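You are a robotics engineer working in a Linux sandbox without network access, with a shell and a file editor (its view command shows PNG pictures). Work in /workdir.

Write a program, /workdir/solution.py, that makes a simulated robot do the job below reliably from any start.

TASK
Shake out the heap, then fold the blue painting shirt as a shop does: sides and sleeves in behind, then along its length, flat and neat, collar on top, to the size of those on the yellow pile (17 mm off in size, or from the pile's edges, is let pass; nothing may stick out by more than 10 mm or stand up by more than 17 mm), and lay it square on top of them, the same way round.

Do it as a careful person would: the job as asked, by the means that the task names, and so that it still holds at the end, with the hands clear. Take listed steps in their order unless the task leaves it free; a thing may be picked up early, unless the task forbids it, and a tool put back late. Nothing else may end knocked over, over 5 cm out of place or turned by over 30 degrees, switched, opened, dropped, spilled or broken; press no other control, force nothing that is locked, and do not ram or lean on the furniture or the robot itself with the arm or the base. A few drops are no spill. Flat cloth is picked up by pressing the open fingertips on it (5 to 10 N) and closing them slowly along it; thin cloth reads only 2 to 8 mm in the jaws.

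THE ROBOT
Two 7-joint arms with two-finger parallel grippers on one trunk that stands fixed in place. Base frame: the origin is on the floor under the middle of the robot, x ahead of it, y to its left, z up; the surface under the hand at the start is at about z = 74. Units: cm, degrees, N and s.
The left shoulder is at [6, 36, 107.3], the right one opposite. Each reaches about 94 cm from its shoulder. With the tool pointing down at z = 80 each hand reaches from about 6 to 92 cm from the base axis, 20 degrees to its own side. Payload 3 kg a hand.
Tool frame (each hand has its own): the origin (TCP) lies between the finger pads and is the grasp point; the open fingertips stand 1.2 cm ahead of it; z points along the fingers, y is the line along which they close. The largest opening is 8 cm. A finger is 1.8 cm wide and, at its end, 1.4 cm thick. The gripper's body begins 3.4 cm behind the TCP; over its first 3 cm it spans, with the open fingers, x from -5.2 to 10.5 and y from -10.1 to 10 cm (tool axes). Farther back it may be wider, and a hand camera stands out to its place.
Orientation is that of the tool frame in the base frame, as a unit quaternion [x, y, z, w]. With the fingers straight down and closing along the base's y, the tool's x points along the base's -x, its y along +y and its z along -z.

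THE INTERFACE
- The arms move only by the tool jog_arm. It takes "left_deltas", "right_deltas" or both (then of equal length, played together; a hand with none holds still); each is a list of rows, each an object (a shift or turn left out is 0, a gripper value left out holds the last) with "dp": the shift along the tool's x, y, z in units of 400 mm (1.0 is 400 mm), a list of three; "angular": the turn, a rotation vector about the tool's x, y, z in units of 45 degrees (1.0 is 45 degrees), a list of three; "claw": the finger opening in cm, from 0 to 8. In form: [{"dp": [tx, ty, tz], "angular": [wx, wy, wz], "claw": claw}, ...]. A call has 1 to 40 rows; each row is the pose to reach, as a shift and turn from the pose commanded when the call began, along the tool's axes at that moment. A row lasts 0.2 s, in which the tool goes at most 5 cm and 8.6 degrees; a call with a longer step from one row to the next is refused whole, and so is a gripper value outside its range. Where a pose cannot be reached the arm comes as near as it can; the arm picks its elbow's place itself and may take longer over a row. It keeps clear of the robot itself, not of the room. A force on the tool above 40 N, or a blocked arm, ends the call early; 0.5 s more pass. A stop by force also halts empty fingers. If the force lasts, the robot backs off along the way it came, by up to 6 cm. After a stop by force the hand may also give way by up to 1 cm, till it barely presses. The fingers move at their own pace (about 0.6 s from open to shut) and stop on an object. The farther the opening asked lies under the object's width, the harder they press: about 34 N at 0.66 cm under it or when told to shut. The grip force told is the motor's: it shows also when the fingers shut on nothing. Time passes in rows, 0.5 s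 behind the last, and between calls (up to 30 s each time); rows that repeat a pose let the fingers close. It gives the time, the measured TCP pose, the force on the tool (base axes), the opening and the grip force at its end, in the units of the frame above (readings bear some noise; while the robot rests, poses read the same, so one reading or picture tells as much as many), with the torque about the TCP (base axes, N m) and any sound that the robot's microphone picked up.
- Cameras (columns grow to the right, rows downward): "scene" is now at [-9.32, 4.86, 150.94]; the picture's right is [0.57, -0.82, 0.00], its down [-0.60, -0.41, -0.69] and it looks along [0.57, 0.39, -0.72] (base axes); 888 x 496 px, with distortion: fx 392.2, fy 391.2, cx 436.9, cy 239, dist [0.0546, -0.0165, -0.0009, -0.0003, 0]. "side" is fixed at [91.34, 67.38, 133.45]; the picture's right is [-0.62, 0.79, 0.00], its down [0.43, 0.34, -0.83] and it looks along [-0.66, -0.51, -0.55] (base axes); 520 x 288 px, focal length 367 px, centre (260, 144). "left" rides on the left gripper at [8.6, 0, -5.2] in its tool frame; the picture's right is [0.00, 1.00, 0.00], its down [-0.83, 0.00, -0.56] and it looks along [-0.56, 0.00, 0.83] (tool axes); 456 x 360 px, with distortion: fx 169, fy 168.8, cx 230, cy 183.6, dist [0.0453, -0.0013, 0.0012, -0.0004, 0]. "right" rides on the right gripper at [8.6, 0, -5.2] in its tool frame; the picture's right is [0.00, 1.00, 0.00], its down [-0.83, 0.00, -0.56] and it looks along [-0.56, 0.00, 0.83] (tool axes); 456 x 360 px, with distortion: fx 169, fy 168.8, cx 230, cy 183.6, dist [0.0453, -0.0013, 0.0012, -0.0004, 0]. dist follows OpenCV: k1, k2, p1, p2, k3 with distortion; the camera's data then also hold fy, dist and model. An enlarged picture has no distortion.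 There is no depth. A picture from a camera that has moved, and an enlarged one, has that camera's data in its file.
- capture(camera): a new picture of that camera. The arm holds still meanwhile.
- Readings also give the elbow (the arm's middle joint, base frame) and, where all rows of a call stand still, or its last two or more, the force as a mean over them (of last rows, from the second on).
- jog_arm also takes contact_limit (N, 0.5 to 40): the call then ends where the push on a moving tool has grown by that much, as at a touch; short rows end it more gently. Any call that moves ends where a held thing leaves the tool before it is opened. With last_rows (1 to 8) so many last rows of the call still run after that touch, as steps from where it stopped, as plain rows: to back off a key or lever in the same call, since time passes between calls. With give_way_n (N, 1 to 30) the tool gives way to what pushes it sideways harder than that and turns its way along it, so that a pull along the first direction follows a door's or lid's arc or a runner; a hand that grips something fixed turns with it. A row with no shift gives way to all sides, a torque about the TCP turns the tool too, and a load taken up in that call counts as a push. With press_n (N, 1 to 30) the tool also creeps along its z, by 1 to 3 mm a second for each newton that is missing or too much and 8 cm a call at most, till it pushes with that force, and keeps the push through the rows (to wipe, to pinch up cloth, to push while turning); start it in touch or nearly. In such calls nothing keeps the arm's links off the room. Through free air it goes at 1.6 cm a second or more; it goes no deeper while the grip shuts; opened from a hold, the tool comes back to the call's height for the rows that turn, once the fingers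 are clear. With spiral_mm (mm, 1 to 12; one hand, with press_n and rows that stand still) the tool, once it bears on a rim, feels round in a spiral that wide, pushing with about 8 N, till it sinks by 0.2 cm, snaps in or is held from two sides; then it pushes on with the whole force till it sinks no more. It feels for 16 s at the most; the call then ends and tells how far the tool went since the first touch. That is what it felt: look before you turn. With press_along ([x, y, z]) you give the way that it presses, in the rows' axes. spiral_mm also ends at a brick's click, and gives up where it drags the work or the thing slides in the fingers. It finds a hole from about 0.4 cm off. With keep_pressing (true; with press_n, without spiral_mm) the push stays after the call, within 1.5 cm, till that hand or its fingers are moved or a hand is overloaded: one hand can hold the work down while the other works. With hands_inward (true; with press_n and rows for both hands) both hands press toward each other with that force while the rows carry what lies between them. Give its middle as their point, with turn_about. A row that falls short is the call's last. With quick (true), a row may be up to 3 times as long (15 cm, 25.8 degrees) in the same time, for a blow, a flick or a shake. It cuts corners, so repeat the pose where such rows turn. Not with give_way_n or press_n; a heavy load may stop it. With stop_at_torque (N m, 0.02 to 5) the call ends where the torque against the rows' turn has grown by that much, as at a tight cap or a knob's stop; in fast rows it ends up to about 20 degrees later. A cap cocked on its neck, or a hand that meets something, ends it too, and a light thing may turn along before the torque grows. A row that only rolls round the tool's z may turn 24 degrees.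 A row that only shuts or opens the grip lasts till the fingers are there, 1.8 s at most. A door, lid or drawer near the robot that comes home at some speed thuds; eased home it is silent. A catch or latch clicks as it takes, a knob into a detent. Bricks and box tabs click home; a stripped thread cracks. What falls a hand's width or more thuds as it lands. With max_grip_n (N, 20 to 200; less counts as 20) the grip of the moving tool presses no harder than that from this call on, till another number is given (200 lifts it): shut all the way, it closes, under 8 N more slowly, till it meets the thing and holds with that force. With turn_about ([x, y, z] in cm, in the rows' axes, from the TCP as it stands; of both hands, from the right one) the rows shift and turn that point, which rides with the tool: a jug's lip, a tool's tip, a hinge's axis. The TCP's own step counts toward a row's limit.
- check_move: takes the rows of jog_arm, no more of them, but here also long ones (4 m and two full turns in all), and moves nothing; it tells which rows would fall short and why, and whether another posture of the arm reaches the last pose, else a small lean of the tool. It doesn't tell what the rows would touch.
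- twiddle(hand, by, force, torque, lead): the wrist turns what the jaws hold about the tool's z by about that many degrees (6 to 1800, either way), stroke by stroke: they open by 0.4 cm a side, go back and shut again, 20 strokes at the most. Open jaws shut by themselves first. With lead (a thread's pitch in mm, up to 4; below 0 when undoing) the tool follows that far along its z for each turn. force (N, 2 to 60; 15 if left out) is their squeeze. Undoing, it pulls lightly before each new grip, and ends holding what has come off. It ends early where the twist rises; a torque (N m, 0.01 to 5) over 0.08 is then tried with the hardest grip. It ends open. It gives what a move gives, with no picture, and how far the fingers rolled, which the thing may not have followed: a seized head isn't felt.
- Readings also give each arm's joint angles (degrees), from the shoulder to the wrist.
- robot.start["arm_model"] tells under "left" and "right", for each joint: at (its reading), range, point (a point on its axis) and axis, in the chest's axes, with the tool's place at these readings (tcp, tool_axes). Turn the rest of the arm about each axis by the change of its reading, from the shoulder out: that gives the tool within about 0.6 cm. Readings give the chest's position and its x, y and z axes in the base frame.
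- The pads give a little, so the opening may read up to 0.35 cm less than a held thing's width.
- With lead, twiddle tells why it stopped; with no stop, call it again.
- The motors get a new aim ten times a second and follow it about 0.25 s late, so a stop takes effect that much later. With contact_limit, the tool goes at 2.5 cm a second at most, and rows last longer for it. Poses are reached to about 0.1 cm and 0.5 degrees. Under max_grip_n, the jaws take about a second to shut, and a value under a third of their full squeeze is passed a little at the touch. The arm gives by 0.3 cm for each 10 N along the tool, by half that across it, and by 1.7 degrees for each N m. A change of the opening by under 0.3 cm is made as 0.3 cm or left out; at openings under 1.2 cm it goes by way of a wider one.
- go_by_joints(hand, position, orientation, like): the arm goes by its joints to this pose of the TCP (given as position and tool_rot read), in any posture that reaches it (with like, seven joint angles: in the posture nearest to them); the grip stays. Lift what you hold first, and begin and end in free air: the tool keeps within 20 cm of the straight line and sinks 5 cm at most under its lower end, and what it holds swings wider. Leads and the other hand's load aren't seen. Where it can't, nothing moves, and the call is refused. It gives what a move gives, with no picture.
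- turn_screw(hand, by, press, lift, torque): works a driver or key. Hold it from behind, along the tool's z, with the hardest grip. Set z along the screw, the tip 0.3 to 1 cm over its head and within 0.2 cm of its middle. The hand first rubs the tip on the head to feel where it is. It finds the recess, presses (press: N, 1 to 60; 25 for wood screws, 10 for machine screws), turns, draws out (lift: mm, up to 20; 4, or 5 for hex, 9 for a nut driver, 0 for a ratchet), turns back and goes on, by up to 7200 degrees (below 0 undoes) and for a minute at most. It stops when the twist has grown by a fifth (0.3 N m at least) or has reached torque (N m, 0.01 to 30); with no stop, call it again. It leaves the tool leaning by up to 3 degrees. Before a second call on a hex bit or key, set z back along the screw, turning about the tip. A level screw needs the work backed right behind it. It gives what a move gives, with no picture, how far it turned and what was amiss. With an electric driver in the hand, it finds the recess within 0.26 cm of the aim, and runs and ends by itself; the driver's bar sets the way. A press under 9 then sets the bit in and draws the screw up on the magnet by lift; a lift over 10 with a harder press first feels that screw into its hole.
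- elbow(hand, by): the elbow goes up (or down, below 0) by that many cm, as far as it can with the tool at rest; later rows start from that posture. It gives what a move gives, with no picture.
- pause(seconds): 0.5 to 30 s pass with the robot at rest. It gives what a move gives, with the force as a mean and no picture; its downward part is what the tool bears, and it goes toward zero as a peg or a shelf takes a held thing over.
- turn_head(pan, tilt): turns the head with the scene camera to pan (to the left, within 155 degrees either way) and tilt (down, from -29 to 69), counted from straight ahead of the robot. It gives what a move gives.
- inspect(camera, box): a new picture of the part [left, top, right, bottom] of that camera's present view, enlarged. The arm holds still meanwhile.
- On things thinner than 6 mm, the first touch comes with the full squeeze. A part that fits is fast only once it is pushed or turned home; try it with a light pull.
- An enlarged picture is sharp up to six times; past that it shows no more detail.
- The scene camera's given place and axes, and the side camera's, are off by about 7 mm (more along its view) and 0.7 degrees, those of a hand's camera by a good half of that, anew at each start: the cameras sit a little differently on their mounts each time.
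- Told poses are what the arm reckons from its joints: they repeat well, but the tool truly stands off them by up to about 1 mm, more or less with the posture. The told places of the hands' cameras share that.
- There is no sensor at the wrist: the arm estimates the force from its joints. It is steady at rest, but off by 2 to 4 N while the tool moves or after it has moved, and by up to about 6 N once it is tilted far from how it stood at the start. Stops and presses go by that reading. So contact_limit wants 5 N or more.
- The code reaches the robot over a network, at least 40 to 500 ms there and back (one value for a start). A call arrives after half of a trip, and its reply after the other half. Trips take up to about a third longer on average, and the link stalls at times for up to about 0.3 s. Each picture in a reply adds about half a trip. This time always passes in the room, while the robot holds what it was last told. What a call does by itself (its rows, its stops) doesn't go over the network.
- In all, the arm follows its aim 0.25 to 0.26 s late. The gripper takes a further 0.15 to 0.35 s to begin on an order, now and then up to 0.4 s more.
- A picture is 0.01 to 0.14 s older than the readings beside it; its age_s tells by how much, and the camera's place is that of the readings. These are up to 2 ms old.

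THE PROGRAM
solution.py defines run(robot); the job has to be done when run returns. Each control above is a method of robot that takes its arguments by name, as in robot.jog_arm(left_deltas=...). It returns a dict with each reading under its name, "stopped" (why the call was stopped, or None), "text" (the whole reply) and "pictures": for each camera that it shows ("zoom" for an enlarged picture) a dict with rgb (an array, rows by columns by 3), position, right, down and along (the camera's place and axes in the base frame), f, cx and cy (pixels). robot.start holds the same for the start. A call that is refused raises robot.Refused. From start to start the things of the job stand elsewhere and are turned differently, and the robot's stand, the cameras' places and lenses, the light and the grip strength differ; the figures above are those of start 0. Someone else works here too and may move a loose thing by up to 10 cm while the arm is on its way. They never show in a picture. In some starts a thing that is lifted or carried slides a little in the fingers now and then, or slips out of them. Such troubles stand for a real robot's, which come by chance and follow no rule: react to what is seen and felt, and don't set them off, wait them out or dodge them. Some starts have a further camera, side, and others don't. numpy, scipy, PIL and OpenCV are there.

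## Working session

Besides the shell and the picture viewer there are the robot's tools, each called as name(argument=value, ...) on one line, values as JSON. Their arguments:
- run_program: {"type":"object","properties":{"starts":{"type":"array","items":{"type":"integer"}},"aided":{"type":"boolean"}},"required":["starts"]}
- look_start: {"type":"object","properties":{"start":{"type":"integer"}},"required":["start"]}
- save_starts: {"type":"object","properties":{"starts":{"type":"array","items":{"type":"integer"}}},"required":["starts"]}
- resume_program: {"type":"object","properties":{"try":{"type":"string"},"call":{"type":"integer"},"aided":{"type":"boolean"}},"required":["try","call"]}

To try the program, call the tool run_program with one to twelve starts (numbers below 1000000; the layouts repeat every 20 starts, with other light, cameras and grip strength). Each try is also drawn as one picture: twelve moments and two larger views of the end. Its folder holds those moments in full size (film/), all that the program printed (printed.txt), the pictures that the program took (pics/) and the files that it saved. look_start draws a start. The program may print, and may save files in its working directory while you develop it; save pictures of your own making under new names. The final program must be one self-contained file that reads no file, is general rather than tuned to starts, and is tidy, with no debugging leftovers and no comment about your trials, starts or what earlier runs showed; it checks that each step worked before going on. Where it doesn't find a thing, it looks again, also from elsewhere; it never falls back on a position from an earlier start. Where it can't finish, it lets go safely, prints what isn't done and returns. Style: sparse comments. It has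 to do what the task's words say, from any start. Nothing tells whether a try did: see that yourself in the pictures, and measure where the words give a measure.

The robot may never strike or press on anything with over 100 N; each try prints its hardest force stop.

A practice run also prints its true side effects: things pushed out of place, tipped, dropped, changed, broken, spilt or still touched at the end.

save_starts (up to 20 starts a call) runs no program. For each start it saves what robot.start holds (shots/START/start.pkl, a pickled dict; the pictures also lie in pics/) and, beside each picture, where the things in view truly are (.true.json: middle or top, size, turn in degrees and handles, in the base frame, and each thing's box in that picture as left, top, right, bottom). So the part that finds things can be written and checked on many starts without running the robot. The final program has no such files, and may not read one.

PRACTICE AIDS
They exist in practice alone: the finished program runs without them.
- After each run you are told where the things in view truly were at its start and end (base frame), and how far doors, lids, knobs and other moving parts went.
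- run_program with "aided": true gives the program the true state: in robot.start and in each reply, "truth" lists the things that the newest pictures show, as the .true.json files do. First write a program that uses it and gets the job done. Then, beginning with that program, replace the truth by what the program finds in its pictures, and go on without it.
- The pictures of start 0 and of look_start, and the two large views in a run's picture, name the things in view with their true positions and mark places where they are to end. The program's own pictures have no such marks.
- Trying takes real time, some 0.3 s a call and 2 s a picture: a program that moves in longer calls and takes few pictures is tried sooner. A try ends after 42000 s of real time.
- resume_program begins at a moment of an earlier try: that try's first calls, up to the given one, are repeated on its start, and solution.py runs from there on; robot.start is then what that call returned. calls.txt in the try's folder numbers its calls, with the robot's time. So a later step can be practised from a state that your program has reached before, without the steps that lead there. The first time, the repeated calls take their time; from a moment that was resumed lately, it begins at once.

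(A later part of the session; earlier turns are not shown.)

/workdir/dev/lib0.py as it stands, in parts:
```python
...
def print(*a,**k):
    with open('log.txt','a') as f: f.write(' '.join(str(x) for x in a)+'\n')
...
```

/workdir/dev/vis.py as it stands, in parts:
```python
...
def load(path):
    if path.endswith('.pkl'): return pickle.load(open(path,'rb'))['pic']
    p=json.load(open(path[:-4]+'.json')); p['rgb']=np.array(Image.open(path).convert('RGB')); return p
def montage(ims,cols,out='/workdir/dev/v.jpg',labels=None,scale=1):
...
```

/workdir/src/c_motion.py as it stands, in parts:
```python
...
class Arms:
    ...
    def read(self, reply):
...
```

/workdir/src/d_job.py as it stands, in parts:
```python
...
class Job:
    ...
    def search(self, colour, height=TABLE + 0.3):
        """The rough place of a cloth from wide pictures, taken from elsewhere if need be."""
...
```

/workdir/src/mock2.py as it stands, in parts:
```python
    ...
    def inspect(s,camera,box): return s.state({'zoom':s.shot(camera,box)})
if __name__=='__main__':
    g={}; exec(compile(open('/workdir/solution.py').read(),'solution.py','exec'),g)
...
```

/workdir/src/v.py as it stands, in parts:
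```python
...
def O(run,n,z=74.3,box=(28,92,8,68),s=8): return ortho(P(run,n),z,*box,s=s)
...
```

run_program(starts=[0,1,2,4], aided=true)

```text
start 0: the program ran to its end; ended at 281 s after 122 calls; force stops 0; side effects: none; picture: runs/023_start0/film.png
truly, at the start (base frame, cm): blue painting shirt middle [56.6, 37.7, 77.0], its own corners (two of the hem, then the upper outer ends) [[63.7, 38.5, 74.2], [58.2, 37.9, 74.1], [53.0, 47.9, 74.1], [62.6, 30.2, 74.1]], the middle of its top edge [48.0, 40.4, 74.4], 20% lying open; folded yellow painting shirt middle [59.2, 10.1, 77.1], turned -67.0 degrees; folded yellow painting shirt middle [60.0, 10.8, 75.0], turned -70.0 degrees; orange paint pan middle [54.0, -19.5, 74.7], turned -89.0 degrees
truly, at the end (base frame, cm): blue painting shirt middle [50.5, 48.0, 75.1], its own corners (two of the hem, then the upper outer ends) [[40.5, 67.1, 75.1], [60.6, 52.8, 75.4], [37.9, 26.8, 76.1], [66.1, 58.8, 74.7]], the middle of its top edge [56.6, 34.7, 74.2], 48% lying open; folded yellow painting shirt middle [59.2, 10.1, 77.1], turned -67.0 degrees; folded yellow painting shirt middle [60.0, 10.8, 75.0], turned -70.0 degrees; picture ledge middle [60.5, 87.2, 74.8], turned 0.0 degrees; top rail middle [45.0, 95.0, 74.6], turned -90.0 degrees; orange paint pan middle [54.0, -19.5, 74.7], turned -89.0 degrees; teal paint pan middle [60.5, -19.5, 74.7], turned -86.0 degrees; beige paint pan middle [54.0, -24.7, 74.7], turned -87.0 degrees; brown paint pan middle [67.0, -19.5, 74.7], turned -92.0 degrees; pink paint pan middle [60.5, -24.7, 74.7], turned -93.0 degrees
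[61.9,55.2,74.5],[41.5,66.1,75.2]] own_corners=[[40.9,63.4,74.2],[59.7,54.7,74.2],[48.4,20.9,74.2],[56.2,42.9,74.1]] neck=[37.6,29.8,75.2] top_z=78.6
   area 676 collar None loose None
#106 t=242.4 r=3317 shake_out/pick/descend | l [42.6,66.1,76.8] w5.50 F[-1,-1,-2] q[-25,37,19] | r [60.1,-28.0,100.0] w8.00 F[-1,0,0] q[-9,1,52] 
#107 t=245.0 r=3361 shake_out/pick/pinch | l [42.7,66.0,75.8] w0.32 F[-2,-3,7] q[-23,38,18] | r [60.1,-28.0,100.0] w8.00 F[0,1,-1] q[-9,1,52] 
#108 t=249.3 r=3425 shake_out/trail | l [42.0,23.9,132.1] w0.32 F[0,-1,0] q[1,-4,83] | r [60.1,-27.9,100.0] w8.00 F[0,1,0] q[-9,1,52] 
  #109 snap scene
#110 t=252.2 r=3488 shake_out/trail/shake | l [41.9,24.0,132.1] w0.32 F[-2,-2,-2] q[2,-4,83] | r [60.1,-27.9,100.0] w8.00 F[0,0,-1] q[-9,1,52] 
#111 t=258.3 r=3614 shake_out/trail | l [63.7,70.9,78.1] w0.32 F[-1,-2,-1] q[-20,22,41] | r [44.2,20.1,100.0] w8.00 F[0,1,0] q[10,-5,62] 
  #112 snap scene
  #113 capture right shake_out/trailing_tip
     truth corners=[[46.3,31.1,77.2],[52.9,26.4,74.2],[66.2,71.0,75.9],[57.6,70.1,75.2]] own_corners=[[59.9,70.5,76.7],[49.2,55.6,74.1],[51.8,26.8,74.2],[51.6,48.9,74.1]] neck=[46.0,36.6,75.0] top_z=78.8
#115 t=261.9 r=3690 shake_out/pick/descend | l [63.6,70.9,78.1] w0.32 F[-2,-1,0] q[-20,22,41] | r [52.3,27.2,76.8] w5.50 F[-1,1,1] q[-1,1,58] 
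#116 t=264.6 r=3746 shake_out/pick/pinch | l [63.6,70.9,78.1] w0.32 F[-2,-1,0] q[-20,22,41] | r [52.4,27.3,75.6] w0.19 F[-2,0,6] q[0,1,58] 
#117 t=268.5 r=3817 shake_out/lay_diagonal | l [56.4,64.4,117.2] w0.32 F[-2,-2,0] q[-28,1,77] | r [52.0,23.0,117.0] w0.19 F[1,1,-1] q[13,-7,74] 
#118 t=270.6 r=3853 shake_out/lay_diagonal/shake | l [56.5,64.4,117.2] w0.32 F[0,-2,-1] q[-27,2,77] | r [52.0,23.0,117.0] w0.19 F[0,0,0] q[13,-7,74] 
#119 t=274.7 r=4005 shake_out/lay_diagonal | l [42.4,68.2,77.2] w0.32 F[-1,-2,1] q[-20,29,19] | r [38.0,26.8,77.4] w0.19 F[0,3,0] q[7,-16,24] 
#120 t=277.2 r=4039 shake_out/lay_diagonal/release | l [42.4,68.2,85.2] w4.01 F[-1,-1,0] q[-30,16,28] | r [38.0,26.8,85.4] w3.99 F[-1,0,0] q[8,-12,30] 
#121 t=278.6 r=4044 let_go | l [42.4,68.2,86.0] w8.00 F[0,-1,0] q[-31,15,29] | r [38.0,26.8,86.0] w7.98 F[-1,1,-2] q[8,-12,31] 
#122 t=280.8 r=4048  | l [42.4,68.2,96.0] w8.00 F[0,-2,-1] q[-35,-1,43] | r [43.4,13.2,88.0] w7.98 F[-1,1,-1] q[11,-8,23] 
Not done: the shirt could not be laid out and folded in time.
front 34.599999999999966 err [-0.01483518  0.09576549] pile [59.08767941 10.24022868] 23.203339 22.919135062550623 19.14602533828541 77.97

start 1: the program ran to its end; ended at 286 s after 115 calls; force stops 0; side effects: none; picture: runs/023_start1/film.png
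truly, at the start (base frame, cm): blue painting shirt middle [58.4, 40.3, 77.0], its own corners (two of the hem, then the upper outer ends) [[51.3, 39.5, 74.2], [56.8, 40.1, 74.1], [62.0, 30.1, 74.1], [52.4, 47.8, 74.1]], the middle of its top edge [67.0, 37.6, 74.4], 20% lying open; folded yellow painting shirt middle [68.3, 8.8, 77.1], turned -86.0 degrees; folded yellow painting shirt middle [69.5, 9.4, 75.0], turned -89.0 degrees; teal paint pan middle [60.5, -19.5, 74.7], turned -86.0 degrees; brown paint pan middle [67.0, -19.5, 74.7], turned -92.0 degrees; orange paint pan middle [54.0, -19.5, 74.7], turned -89.0 degrees; purple paint pan middle [73.5, -19.5, 74.7], turned -89.0 degrees; pink paint pan middle [60.5, -24.7, 74.7], turned -93.0 degrees
truly, at the end (base frame, cm): blue painting shirt middle [49.6, 46.3, 75.0], its own corners (two of the hem, then the upper outer ends) [[61.7, 50.8, 74.9], [43.2, 71.9, 75.2], [68.2, 53.7, 74.2], [38.6, 24.9, 74.8]], the middle of its top edge [54.9, 31.8, 74.3], 55% lying open; folded yellow painting shirt middle [68.3, 8.8, 77.1], turned -86.0 degrees; folded yellow painting shirt middle [69.5, 9.4, 75.0], turned -89.0 degrees; picture ledge middle [60.5, 87.2, 74.8], turned 0.0 degrees; top rail middle [45.0, 95.0, 74.6], turned -90.0 degrees; orange paint pan middle [54.0, -19.5, 74.7], turned -89.0 degrees; teal paint pan middle [60.5, -19.5, 74.7], turned -86.0 degrees; beige paint pan middle [54.0, -24.7, 74.7], turned -87.0 degrees; brown paint pan middle [67.0, -19.5, 74.7], turned -92.0 degrees; pink paint pan middle [60.5, -24.7, 74.7], turned -93.0 degrees
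5.7],[43.8,22.2,75.0],[62.1,50.4,74.2],[40.3,69.6,75.0]] own_corners=[[60.5,50.6,75.1],[42.6,69.6,77.0],[61.8,49.3,74.1],[42.5,22.3,74.1]] neck=[48.8,30.8,74.7] top_z=78.5
   area 682 collar None loose None
#99 t=239.8 r=3429 shake_out/pick/descend | l [42.4,70.0,76.8] w5.49 F[0,0,0] q[-15,21,19] | r [59.9,-27.9,100.0] w8.01 F[1,1,-1] q[3,0,51] 
#100 t=243.0 r=3499 shake_out/pick/pinch | l [42.4,70.1,75.6] w0.21 F[-3,-3,6] q[-14,22,18] | r [59.8,-27.9,100.0] w8.01 F[1,1,0] q[3,0,51] 
#101 t=248.0 r=3595 shake_out/trail | l [42.4,23.7,132.0] w0.21 F[-1,-1,0] q[12,4,82] | r [59.9,-27.8,100.0] w8.01 F[2,-1,-1] q[3,0,51] 
  #102 snap scene
#103 t=250.5 r=3628 shake_out/trail/shake | l [42.4,23.7,132.1] w0.21 F[0,0,0] q[12,4,82] | r [59.9,-27.8,100.0] w8.01 F[1,0,3] q[3,0,51] 
#104 t=256.9 r=3730 shake_out/trail | l [63.9,71.1,78.2] w0.21 F[-1,0,1] q[-8,10,39] | r [44.8,19.8,100.1] w8.01 F[2,0,0] q[24,-12,62] 
  #105 snap scene
  #106 capture right shake_out/trailing_tip
     truth corners=[[36.0,35.7,74.2],[52.7,23.8,74.3],[66.6,69.2,76.3],[61.6,71.1,78.5]] own_corners=[[55.7,56.3,74.2],[63.7,71.0,78.5],[48.5,47.0,74.1],[51.7,23.9,74.4]] neck=[41.1,37.3,74.3] top_z=78.8
#108 t=261.8 r=3797 shake_out/pick/descend | l [63.9,71.0,78.2] w0.21 F[0,-1,0] q[-8,10,39] | r [50.4,26.0,76.6] w5.49 F[2,0,0] q[31,-34,57] 
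#109 t=264.2 r=3834 shake_out/pick/pinch | l [63.9,71.0,78.2] w0.21 F[0,-1,0] q[-8,10,39] | r [50.4,26.1,75.6] w0.24 F[0,-2,7] q[30,-35,57] 
#110 t=270.1 r=4004 shake_out/lay_diagonal | l [57.1,66.2,117.2] w0.21 F[-1,-1,0] q[-12,1,78] | r [52.3,23.0,117.1] w0.21 F[2,0,0] q[19,-10,74] 
#111 t=272.1 r=4029 shake_out/lay_diagonal/shake | l [57.1,66.3,117.1] w0.21 F[-1,0,0] q[-13,1,78] | r [52.3,22.9,117.1] w0.21 F[1,1,1] q[19,-10,74] 
#112 t=276.1 r=4074 shake_out/lay_diagonal | l [43.1,70.1,77.2] w0.21 F[0,0,1] q[-9,13,19] | r [38.5,26.8,77.3] w0.21 F[2,0,1] q[10,-20,25] 
#113 t=283.2 r=4135 shake_out/lay_diagonal/release | l [43.1,70.2,85.2] w4.02 F[0,0,1] q[-14,7,29] | r [38.5,26.8,85.3] w4.02 F[2,0,0] q[13,-18,31] 
#114 t=284.6 r=4137 let_go | l [43.1,70.2,86.0] w8.01 F[-1,0,1] q[-14,7,30] | r [38.4,26.9,86.0] w8.01 F[2,0,0] q[13,-18,32] 
#115 t=286.2 r=4140  | l [43.0,70.2,96.0] w8.01 F[0,-1,0] q[-16,0,44] | r [43.8,13.1,88.1] w8.01 F[0,-1,-1] q[16,-14,24] 
Not done: the shirt could not be laid out and folded in time.
front 34.99999999999996 err [-0.17041125  0.11330629] pile [68.31666227  8.77815838] 2.7551575 22.59078732254485 18.966931628558452 78.1

start 2: the program ran to its end; ended at 326 s after 147 calls; force stops 0; side effects: none; picture: runs/023_start2/film.png
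truly, at the start (base frame, cm): blue painting shirt middle [56.6, 37.7, 77.0], its own corners (two of the hem, then the upper outer ends) [[63.7, 38.5, 74.2], [58.2, 37.9, 74.1], [53.0, 47.9, 74.1], [62.6, 30.2, 74.1]], the middle of its top edge [48.0, 40.4, 74.4], 20% lying open; folded yellow painting shirt middle [56.6, 4.0, 77.1], turned -121.0 degrees; folded yellow painting shirt middle [57.5, 4.2, 75.0], turned -124.0 degrees; orange paint pan middle [54.0, -19.5, 74.7], turned -89.0 degrees; teal paint pan middle [60.5, -19.5, 74.7], turned -86.0 degrees
truly, at the end (base frame, cm): blue painting shirt middle [49.9, 47.8, 75.3], its own corners (two of the hem, then the upper outer ends) [[53.0, 25.5, 75.1], [49.3, 28.1, 74.2], [58.9, 57.0, 74.2], [60.7, 55.4, 74.1]], the middle of its top edge [42.9, 66.5, 76.6], 43% lying open; folded yellow painting shirt middle [56.6, 4.0, 77.1], turned -121.0 degrees; folded yellow painting shirt middle [57.5, 4.2, 75.0], turned -124.0 degrees; picture ledge middle [60.5, 87.2, 74.8], turned 0.0 degrees; top rail middle [45.0, 95.0, 74.6], turned -90.0 degrees; orange paint pan middle [54.0, -19.5, 74.7], turned -89.0 degrees; teal paint pan middle [60.5, -19.5, 74.7], turned -86.0 degrees; beige paint pan middle [54.0, -24.7, 74.7], turned -87.0 degrees; brown paint pan middle [67.0, -19.5, 74.7], turned -92.0 degrees; pink paint pan middle [60.5, -24.7, 74.7], turned -93.0 degrees
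=[[38.5,40.9,75.4],[50.9,35.8,75.7],[67.4,69.6,75.0],[63.6,72.9,75.1]] own_corners=[[48.9,51.7,77.0],[63.1,70.9,74.9],[62.0,39.3,75.0],[40.3,41.0,74.7]] neck=[45.4,35.6,76.7] top_z=80.5
#131 t=286.7 r=3776 shake_out/pick/descend | l [45.5,36.2,76.9] w5.51 F[0,-1,0] q[-3,-12,20] | r [59.8,-27.8,99.9] w7.99 F[1,-1,0] q[-7,1,51] 
#132 t=289.1 r=3825 shake_out/pick/pinch | l [45.4,36.3,76.0] w0.25 F[0,0,7] q[-3,-12,18] | r [59.8,-27.8,99.9] w7.99 F[2,-2,0] q[-7,1,51] 
#133 t=292.6 r=3911 shake_out/trail | l [42.3,24.0,132.2] w0.25 F[-1,0,-1] q[11,4,83] | r [59.8,-27.8,99.9] w7.99 F[3,-1,1] q[-7,1,51] 
  #134 snap scene
#135 t=295.9 r=4003 shake_out/trail/shake | l [42.4,23.9,132.2] w0.25 F[0,1,1] q[11,3,83] | r [59.9,-27.8,99.8] w7.99 F[1,0,-1] q[-7,1,51] 
#136 t=302.4 r=4080 shake_out/trail | l [63.8,70.9,78.2] w0.25 F[-1,1,0] q[-9,10,39] | r [44.4,19.9,100.1] w7.99 F[2,0,0] q[12,-6,62] 
  #137 snap scene
  #138 capture right shake_out/trailing_tip
     truth corners=[[42.2,35.5,74.7],[55.3,30.2,75.3],[66.8,70.4,76.2],[63.2,71.5,75.9]] own_corners=[[55.3,30.2,75.3],[44.3,39.6,74.2],[56.0,59.2,74.1],[58.6,57.5,74.6]] neck=[64.0,70.8,77.1] top_z=78.2
#140 t=306.1 r=4132 shake_out/pick/descend | l [63.8,70.9,78.2] w0.25 F[-1,-1,-1] q[-9,10,39] | r [45.4,31.7,76.6] w5.51 F[3,0,-1] q[21,-23,61] 
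#141 t=308.7 r=4167 shake_out/pick/pinch | l [63.8,70.9,78.2] w0.25 F[-1,-1,-1] q[-9,10,39] | r [45.5,31.8,75.7] w0.18 F[1,-3,8] q[21,-23,60] 
#142 t=313.3 r=4220 shake_out/lay_diagonal | l [56.3,62.6,117.2] w0.25 F[-1,-1,1] q[-13,0,77] | r [52.2,22.7,117.0] w0.18 F[2,0,0] q[11,-5,73] 
#143 t=315.2 r=4240 shake_out/lay_diagonal/shake | l [56.5,62.5,117.2] w0.25 F[-1,0,0] q[-13,0,77] | r [52.2,22.7,117.0] w0.18 F[2,-1,1] q[12,-6,73] 
#144 t=319.3 r=4296 shake_out/lay_diagonal | l [42.4,66.4,77.2] w0.25 F[0,1,-1] q[-9,14,16] | r [38.2,26.9,77.4] w0.18 F[3,0,0] q[4,-12,24] 
#145 t=322.2 r=4317 shake_out/lay_diagonal/release | l [42.4,66.4,85.2] w3.94 F[-1,2,1] q[-15,7,27] | r [38.2,27.0,85.4] w3.98 F[2,0,-2] q[6,-10,30] 
#146 t=323.5 r=4319 let_go | l [42.5,66.4,86.0] w7.96 F[-1,0,0] q[-16,6,28] | r [38.3,26.9,85.9] w7.97 F[1,0,-2] q[6,-10,31] 
#147 t=325.8 r=4323  | l [42.4,66.4,96.0] w7.96 F[-2,-1,-2] q[-17,-1,43] | r [43.5,13.2,88.2] w7.97 F[3,-1,-1] q[9,-7,24] 
Not done: the shirt could not be laid out and folded in time.
front 34.79999999999996 err [ 0.48181991 -0.5450509 ] pile [56.31796032  4.02755401] -31.256744 22.749602888889285 18.949260007591807 77.92999999999999

start 4: the program ran to its end; ended at 258 s after 119 calls; force stops 0; side effects: none; picture: runs/023_start4/film.png
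truly, at the start (base frame, cm): blue painting shirt middle [58.4, 40.3, 77.0], its own corners (two of the hem, then the upper outer ends) [[51.3, 39.5, 74.2], [56.8, 40.1, 74.1], [62.0, 30.1, 74.1], [52.4, 47.8, 74.1]], the middle of its top edge [67.0, 37.6, 74.4], 20% lying open; folded yellow painting shirt middle [51.2, 3.4, 77.1], turned -87.0 degrees; folded yellow painting shirt middle [52.3, 3.9, 75.0], turned -90.0 degrees; orange paint pan middle [54.0, -19.5, 74.7], turned -89.0 degrees; teal paint pan middle [60.5, -19.5, 74.7], turned -86.0 degrees; beige paint pan middle [54.0, -24.7, 74.7], turned -87.0 degrees; brown paint pan middle [67.0, -19.5, 74.7], turned -92.0 degrees; pink paint pan middle [60.5, -24.7, 74.7], turned -93.0 degrees
truly, at the end (base frame, cm): blue painting shirt middle [53.7, 51.1, 75.4], its own corners (two of the hem, then the upper outer ends) [[55.5, 43.8, 76.9], [37.9, 35.8, 74.3], [48.3, 32.1, 74.8], [62.5, 70.4, 75.0]], the middle of its top edge [55.6, 49.9, 75.8], 36% lying open; grey paint pan middle [60.5, -29.9, 74.7], turned -91.0 degrees; pink paint pan middle [60.5, -24.7, 74.7], turned -93.0 degrees; blue paint pan middle [54.0, -29.9, 74.7], turned -94.0 degrees; beige paint pan middle [54.0, -24.7, 74.7], turned -87.0 degrees; black paint pan middle [67.0, -29.9, 74.7], turned -88.0 degrees; yellow paint pan middle [67.0, -24.7, 74.7], turned -90.0 degrees; teal paint pan middle [60.5, -19.5, 74.7], turned -86.0 degrees; orange paint pan middle [54.0, -19.5, 74.7], turned -89.0 degrees; picture ledge middle [60.5, 87.2, 74.8], turned 0.0 degrees; brown paint pan middle [67.0, -19.5, 74.7], turned -92.0 degrees; red paint pan middle [73.5, -29.9, 74.7], turned -94.0 degrees; green paint pan middle [73.5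, -24.7, 74.7], turned -87.0 degrees; purple paint pan middle [73.5, -19.5, 74.7], turned -89.0 degrees; keeper bar middle [54.0, -47.5, 75.3], turned -90.0 degrees; walnut palette block middle [66.5, -47.5, 75.9], turned -90.0 degrees
75.7] w0.00 F[-1,2,6] q[-14,17,38] | r [59.9,-27.9,100.0] w8.01 F[0,-2,-1] q[17,-2,51] 
Starting again, as the left hand has no hold of the cloth.
#105 t=232.8 r=3090 let_go | l [63.6,70.1,85.6] w7.95 F[0,3,0] q[-16,14,46] | r [59.9,-28.0,100.0] w8.01 F[0,-1,1] q[17,-2,51] 
#106 t=235.6 r=3097 see_shirt/look | l [66.3,42.0,114.3] w7.95 F[1,5,0] q[-14,3,102] | r [60.0,-28.0,100.0] w8.01 F[-2,-2,0] q[17,-2,51] 
  #107 inspect left see_shirt/look
     truth corners=[[37.6,36.8,74.2],[49.1,31.5,74.4],[66.4,68.4,74.7],[63.5,72.6,74.2]] own_corners=[[55.5,43.8,76.9],[37.9,35.8,74.3],[48.3,32.1,74.8],[62.3,70.5,75.1]] neck=[55.6,49.9,75.8] top_z=79.4
   area 503 collar None loose None
#109 t=239.1 r=3110 shake_out/pick/descend | l [63.7,70.1,77.4] w5.46 F[0,3,0] q[-12,14,38] | r [60.0,-28.0,100.0] w8.01 F[-1,-2,0] q[17,-2,51] 
#110 t=242.8 r=3184 shake_out/pick/pinch | l [63.8,70.0,75.7] w0.00 F[0,2,7] q[-12,15,37] | r [60.0,-28.0,100.0] w8.01 F[-1,-2,0] q[17,-2,51] 
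Starting again, as the left hand has no hold of the cloth.
#111 t=244.0 r=3212 let_go | l [63.8,70.0,85.8] w7.98 F[2,4,0] q[-14,12,46] | r [60.0,-28.0,100.0] w8.01 F[-1,-1,0] q[17,-2,51] 
#112 t=247.6 r=3223 see_shirt/look | l [66.5,42.0,114.1] w7.98 F[2,0,2] q[-11,2,102] | r [60.0,-28.0,100.0] w8.01 F[1,-1,0] q[17,-2,52] 
  #113 inspect left see_shirt/look
     truth corners=[[37.6,36.8,74.2],[49.1,31.5,74.4],[66.5,68.3,74.7],[62.9,72.3,74.2]] own_corners=[[55.5,43.8,76.9],[37.9,35.8,74.3],[48.3,32.1,74.8],[62.4,70.4,75.1]] neck=[55.6,49.9,75.8] top_z=79.4
   area 503 collar None loose None
#115 t=251.7 r=3254 shake_out/pick/descend | l [63.3,69.8,77.6] w5.49 F[1,2,0] q[-11,12,38] | r [60.0,-28.0,100.0] w8.01 F[0,-2,0] q[17,-2,52] 
#116 t=255.1 r=3319 shake_out/pick/pinch | l [63.4,69.8,75.7] w0.00 F[1,1,8] q[-10,13,36] | r [60.0,-28.0,100.0] w8.01 F[0,-2,0] q[17,-2,52] 
Starting again, as the left hand has no hold of the cloth.
#117 t=256.4 r=3336 let_go | l [63.3,69.9,85.5] w8.01 F[2,4,-1] q[-12,10,45] | r [60.0,-28.0,100.0] w8.01 F[0,-1,0] q[17,-2,52] 
#118 t=257.2 r=3339 let_go | l [63.4,69.9,86.0] w8.01 F[0,3,-1] q[-12,10,45] | r [60.0,-28.0,100.0] w8.01 F[0,-1,0] q[17,-2,52] 
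#119 t=258.4 r=3342  | l [63.3,69.8,96.0] w8.01 F[2,4,-1] q[-13,7,56] | r [60.0,-28.0,100.0] w8.01 F[0,-2,0] q[17,-2,52] 
Not done: the shirt could not be laid out and folded in time.
front 34.79999999999996 err [ 0.24852093 -0.09037124] pile [51.13898354  3.57347962] 2.7717896 22.259808187374666 19.748131745832612 78.17
```

```bash
cd /workdir/src; cat > seq.py <<'E'
import sys,re,ast
from v import *
def looks(r):
    """(picture number, tag, truth line, notes) for each inspect / capture right"""
    L=open(f'/workdir/runs/{r}/printed.txt').read().split('\n'); files=sorted(f for f in os.listdir(f'/workdir/runs/{r}/pics') if f.endswith('png'))
    ev=[(i,l) for i,l in enumerate(L) if re.match(r'  #\d+ (inspect|capture|snap)',l)]
    files=files[len(files)-len(ev):]; out=[]; 
    for (i,l),f in zip(ev,files):
        t=[x for x in L[:i] if x.startswith('#')]; t=t[-1].split()[1] if t else ''
        out.append((int(f[:3]),l.split(None,1)[1],L[i+1] if 'truth' in L[i+1] else '',t,l.split()[0]))
    return out
def draw(r,e,box=(28,88,12,80),s=5):
    im=O(r,e[0],box=box,s=s)
    m=re.search(r'own_corners=(\S+) neck=(\S+)',e[2])
    if m:
        for p,c,n in zip(ast.literal_eval(m[1])+[ast.literal_eval(m[2])],[(255,0,0)]*2+[(255,255,0)]*2+[(0,255,0)],'HHSSN'):
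            cv2.putText(im,n,(int((box[3]-p[1])*s)-4,int((box[1]-p[0])*s)+4),0,.45,c,2)
    return im
if __name__=='__main__':
    ims=[];lab=[]
    for r in sys.argv[2:]:
        for e in looks(r):
            if re.search(sys.argv[1],e[1]): ims.append(draw(r,e)); lab.append(f'{r[-7:]} p{e[0]} {e[4]} {e[3]} {e[1].split("/")[-1][:8]}')
    montage(ims,6,labels=lab)
E
python3 seq.py 'see_shirt|trailing' 023_start0 023_start1; grep -hE "area|Starting" ../runs/023_start0/printed.txt ../runs/023_start1/printed.txt
```

```text
   area 302 collar None loose (np.float64(13.8), [3.9, 7.0], [48.0, 38.0], -171)
   area 766 collar None loose None
Starting again, as the hands cannot reach the next grip.
   area 519 collar None loose (np.float64(24.5), [5.8, 7.1], [53.0, 33.0], -30)
   area 676 collar None loose None
   area 291 collar None loose (np.float64(15.7), [6.7, 7.2], [66.0, 43.0], 29)
   area 878 collar None loose (np.float64(2.9), [4.1, 8.2], [60.0, 31.0], -57)
   area 672 collar None loose None
   area 661 collar None loose None
   area 682 collar None loose None
```

View /workdir/dev/v.jpg

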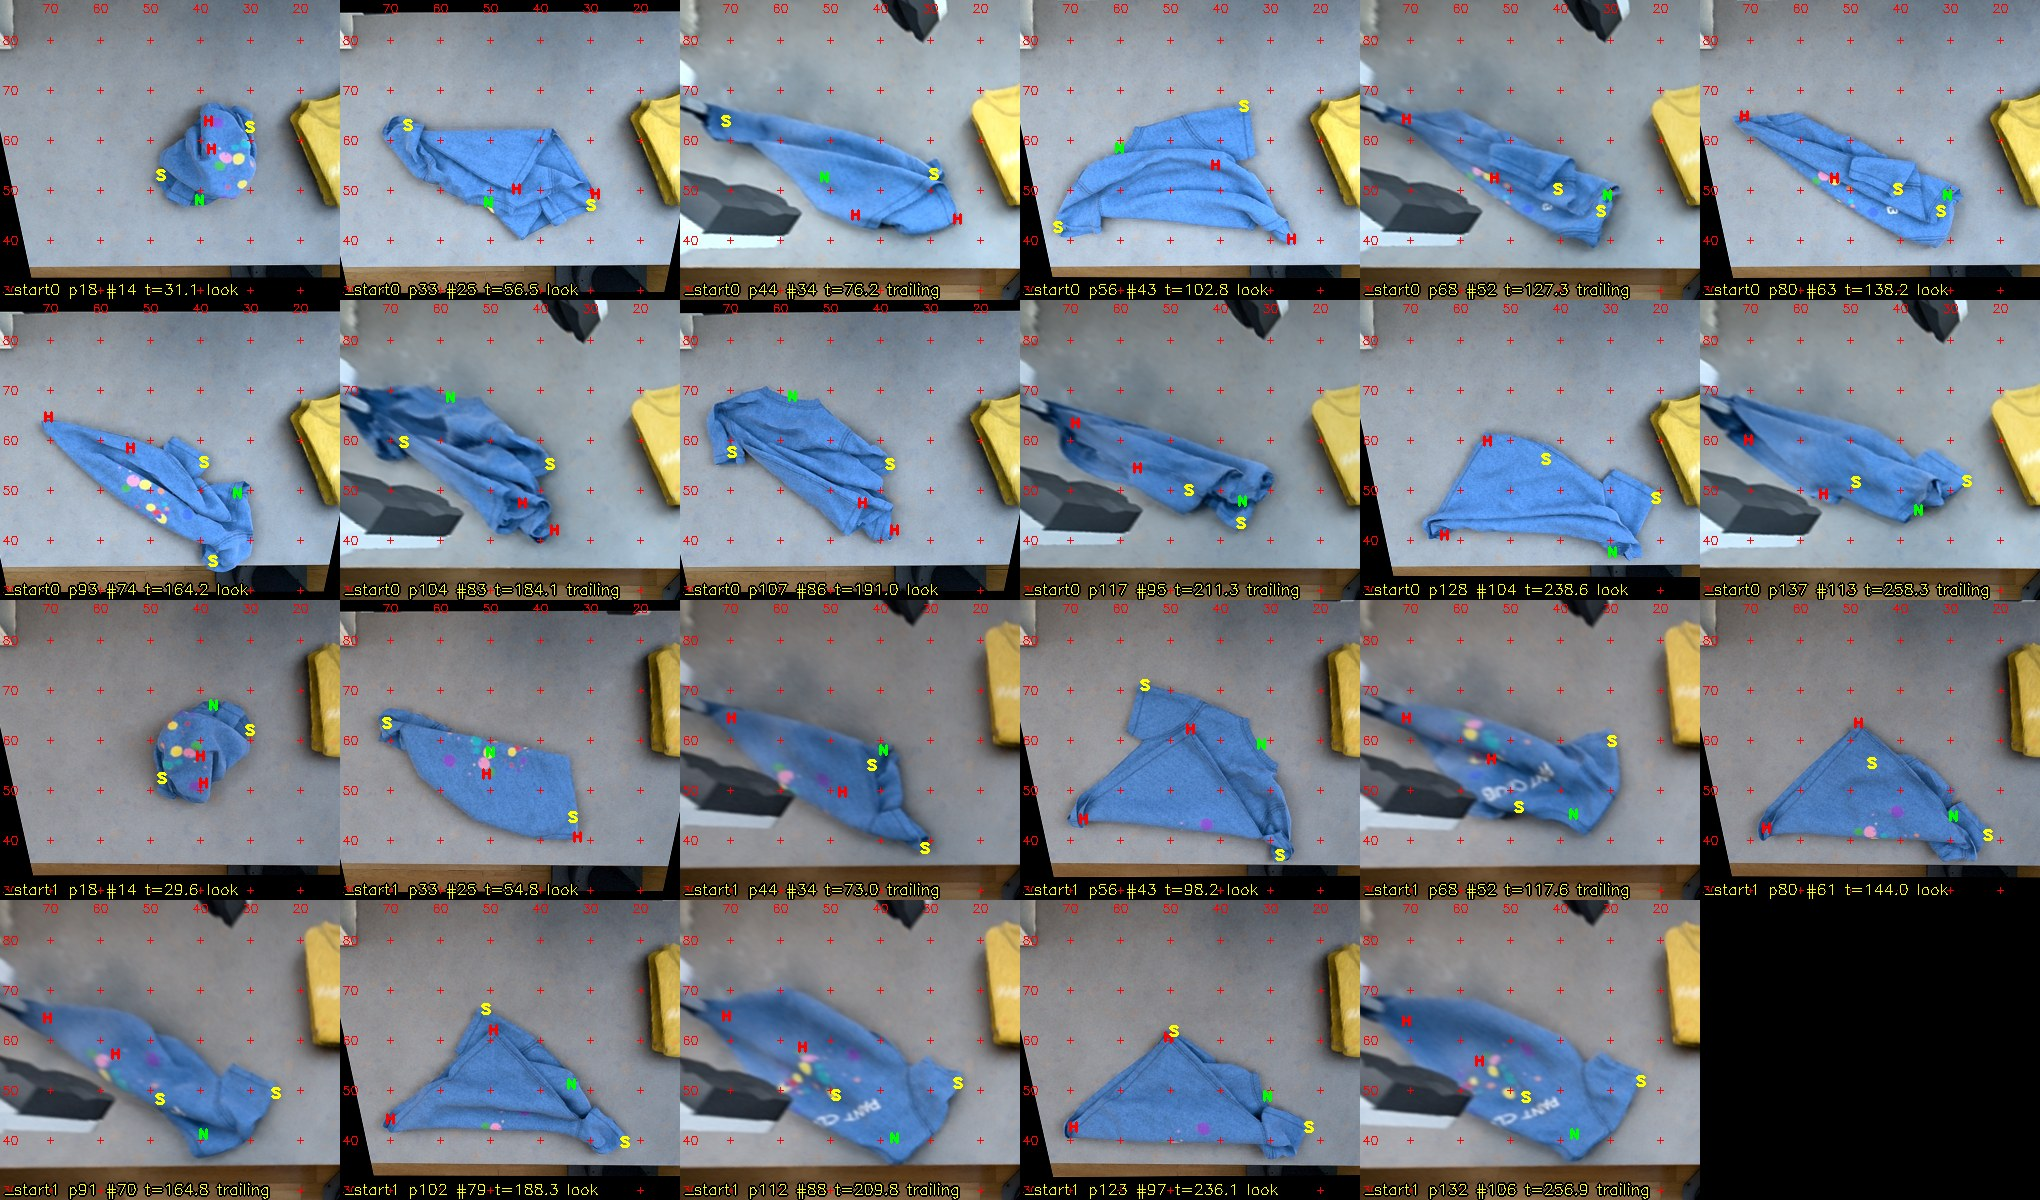

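```bash
cd /workdir/src; python3 seq.py 'see_shirt|trailing' 023_start2 023_start4; grep -hE "area|Starting|CHECK" ../runs/023_start2/printed.txt ../runs/023_start4/printed.txt | cut -c1-250;  grep -hE "CHECK" ../runs/023_start0/printed.txt | cut -c1-300 | head -3
```

```text
   area 296 collar None loose (np.float64(15.0), [3.9, 6.8], [48.0, 38.0], -170)
Starting again, as the left hand has no hold of the cloth.
   area 553 collar None loose (np.float64(9.6), [8.0, 8.3], [44.0, 41.0], -178)
   area 821 collar 2.2 loose (np.float64(2.2), [8.2, 8.2], [60.0, 60.0], 38)
   area 729 collar None loose (np.float64(14.0), [7.4, 8.2], [56.0, 60.0], 41)
   area 284 collar None loose (np.float64(15.8), [6.8, 7.3], [66.0, 43.0], 28)
Starting again, as the right hand has no hold of the cloth.
   area 765 collar None loose (np.float64(15.3), [4.8, 2.6], [64.0, 35.0], -8)
Starting again, as the right hand has no hold of the cloth.
   area 501 collar None loose None
Starting again, as the left hand has no hold of the cloth.
   area 503 collar None loose None
Starting again, as the left hand has no hold of the cloth.
   area 503 collar None loose None
Starting again, as the left hand has no hold of the cloth.
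   area 503 collar None loose None
Starting again, as the left hand has no hold of the cloth.
  #53 CHECK shake_out/pick/descend: right hand would fall short: row 2, 3 (row 2: the arm would meet the other arm; short by 8.3 cm and 31.0 degrees; another posture of the arm reaches the last pose)
  #54 CHECK shake_out/pick/descend: right hand would fall short: row 2, 3 (row 2: the arm would meet the other arm; short by 8.3 cm and 22.0 degrees; another posture of the arm reaches the last pose)
  #55 CHECK shake_out/pick/descend: right hand would fall short: row 2, 3, 4 (row 2: the arm would meet the other arm; short by 1.2 cm and 6.0 degrees; another posture of the arm reaches the last pose)
```

View /workdir/dev/v.jpg

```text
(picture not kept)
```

```bash
cd /workdir/src; python3 - <<'E'
from v import *
import json
for k in range(20):
    t=json.load(open(glob.glob(f'/workdir/shots/{k}/pics/*scene.true.json')[0]))
    t=t if isinstance(t,list) else t.get('things',t)
    for x in t:
        if 'blue painting' in x['name']: print(k,x.get('own_corners'),x.get('neck'))
ims=[O('023_start0',18,z=75.5,box=(43,73,24,54),s=22),O('023_start1',18,z=75.5,box=(43,73,24,54),s=22),O('023_start4',18,z=75.5,box=(43,73,24,54),s=22)]
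montage(ims,3)
E
```

```text
0 [[63.7, 38.5, 74.2], [58.2, 37.9, 74.1], [53.0, 47.9, 74.1], [62.6, 30.2, 74.1]] [48.0, 40.4, 74.4]
1 [[51.3, 39.5, 74.2], [56.8, 40.1, 74.1], [62.0, 30.1, 74.1], [52.4, 47.8, 74.1]] [67.0, 37.6, 74.4]
2 [[63.7, 38.5, 74.2], [58.2, 37.9, 74.1], [53.0, 47.9, 74.1], [62.6, 30.2, 74.1]] [48.0, 40.4, 74.4]
3 [[51.3, 39.5, 74.2], [56.8, 40.1, 74.1], [62.0, 30.1, 74.1], [52.4, 47.8, 74.1]] [67.0, 37.6, 74.4]
4 [[51.3, 39.5, 74.2], [56.8, 40.1, 74.1], [62.0, 30.1, 74.1], [52.4, 47.8, 74.1]] [67.0, 37.6, 74.4]
5 [[63.7, 38.5, 74.2], [58.2, 37.9, 74.1], [53.0, 47.9, 74.1], [62.6, 30.2, 74.1]] [48.0, 40.4, 74.4]
6 [[63.7, 38.6, 74.2], [58.2, 37.9, 74.1], [53.0, 47.9, 74.1], [62.6, 30.2, 74.1]] [48.0, 40.4, 74.4]
7 [[63.7, 38.6, 74.2], [58.2, 37.9, 74.1], [53.0, 47.9, 74.1], [62.6, 30.2, 74.1]] [48.0, 40.4, 74.4]
8 [[51.3, 39.5, 74.2], [56.8, 40.1, 74.1], [62.0, 30.1, 74.1], [52.4, 47.8, 74.1]] [67.0, 37.6, 74.4]
9 [[63.7, 38.6, 74.2], [58.2, 37.9, 74.1], [53.0, 47.9, 74.1], [62.6, 30.2, 74.1]] [48.0, 40.4, 74.4]
10 [[51.3, 39.5, 74.2], [56.8, 40.1, 74.1], [62.0, 30.1, 74.1], [52.4, 47.8, 74.1]] [67.0, 37.6, 74.4]
11 [[63.7, 38.5, 74.2], [58.2, 37.9, 74.1], [53.0, 47.9, 74.1], [62.6, 30.2, 74.1]] [48.0, 40.4, 74.4]
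12 [[63.7, 38.5, 74.2], [58.2, 37.9, 74.1], [53.0, 47.9, 74.1], [62.6, 30.2, 74.1]] [48.0, 40.4, 74.4]
13 [[63.7, 38.6, 74.2], [58.2, 37.9, 74.1], [53.0, 47.9, 74.1], [62.6, 30.2, 74.1]] [48.0, 40.4, 74.4]
14 [[63.7, 38.6, 74.2], [58.2, 37.9, 74.1], [53.0, 47.9, 74.1], [62.6, 30.2, 74.1]] [48.0, 40.4, 74.4]
15 [[63.7, 38.5, 74.2], [58.2, 37.9, 74.1], [53.0, 47.9, 74.1], [62.6, 30.2, 74.1]] [48.0, 40.4, 74.4]
16 [[63.7, 38.6, 74.2], [58.2, 37.9, 74.1], [53.0, 47.9, 74.1], [62.6, 30.2, 74.1]] [48.0, 40.4, 74.4]
17 [[63.7, 38.6, 74.2], [58.2, 37.9, 74.1], [53.0, 47.9, 74.1], [62.6, 30.2, 74.1]] [48.0, 40.4, 74.4]
18 [[63.7, 38.5, 74.2], [58.2, 37.9, 74.1], [53.0, 47.9, 74.1], [62.6, 30.2, 74.1]] [48.0, 40.4, 74.4]
19 [[51.3, 39.5, 74.2], [56.8, 40.1, 74.1], [62.0, 30.1, 74.1], [52.4, 47.8, 74.1]] [67.0, 37.6, 74.4]
```

View /workdir/dev/v.jpg

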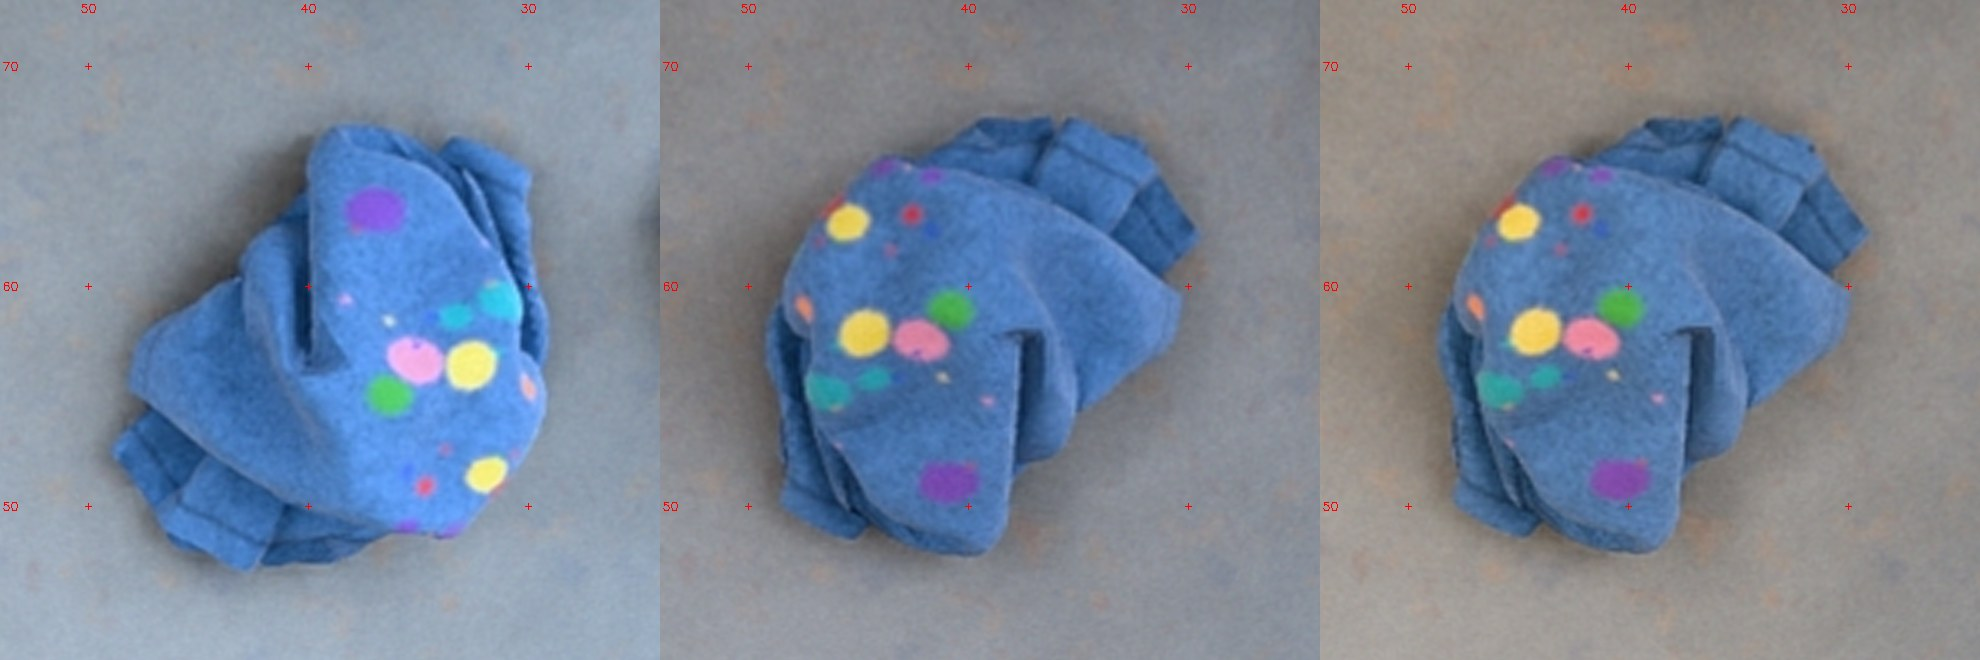

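```bash
which gcc cc g++ clang tcc as ld rustc go node java; python3 -V; python3 -m pip list 2>/dev/null | head -60; lscpu | grep -E "Model name|Flags" | cut -c1-900
```

```text
Python 3.13.15which: no gcc in (/usr/local/sbin:/usr/local/bin:/usr/sbin:/usr/bin:/sbin:/bin)
which: no cc in (/usr/local/sbin:/usr/local/bin:/usr/sbin:/usr/bin:/sbin:/bin)
which: no g++ in (/usr/local/sbin:/usr/local/bin:/usr/sbin:/usr/bin:/sbin:/bin)
which: no clang in (/usr/local/sbin:/usr/local/bin:/usr/sbin:/usr/bin:/sbin:/bin)
which: no tcc in (/usr/local/sbin:/usr/local/bin:/usr/sbin:/usr/bin:/sbin:/bin)
which: no as in (/usr/local/sbin:/usr/local/bin:/usr/sbin:/usr/bin:/sbin:/bin)
which: no ld in (/usr/local/sbin:/usr/local/bin:/usr/sbin:/usr/bin:/sbin:/bin)
which: no rustc in (/usr/local/sbin:/usr/local/bin:/usr/sbin:/usr/bin:/sbin:/bin)
which: no go in (/usr/local/sbin:/usr/local/bin:/usr/sbin:/usr/bin:/sbin:/bin)
which: no node in (/usr/local/sbin:/usr/local/bin:/usr/sbin:/usr/bin:/sbin:/bin)
which: no java in (/usr/local/sbin:/usr/local/bin:/usr/sbin:/usr/bin:/sbin:/bin)
bash: lscpu: command not found
```

```bash
cd /workdir/src; python3 - <<'E'
from seq import *
ims=[];lab=[]
for r in ('023_start0','023_start1','023_start2','023_start4'):
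    L=looks(r)
    sn=[e for e in L if 'snap' in e[1]]
    for e in sn[::2][:7]:
        ims.append(P(r,e[0])['rgb'][60:440,250:530]); lab.append(f'{r[-1]} p{e[0]}')
montage(ims,7,labels=lab)
E
```

```text
(no output)
```

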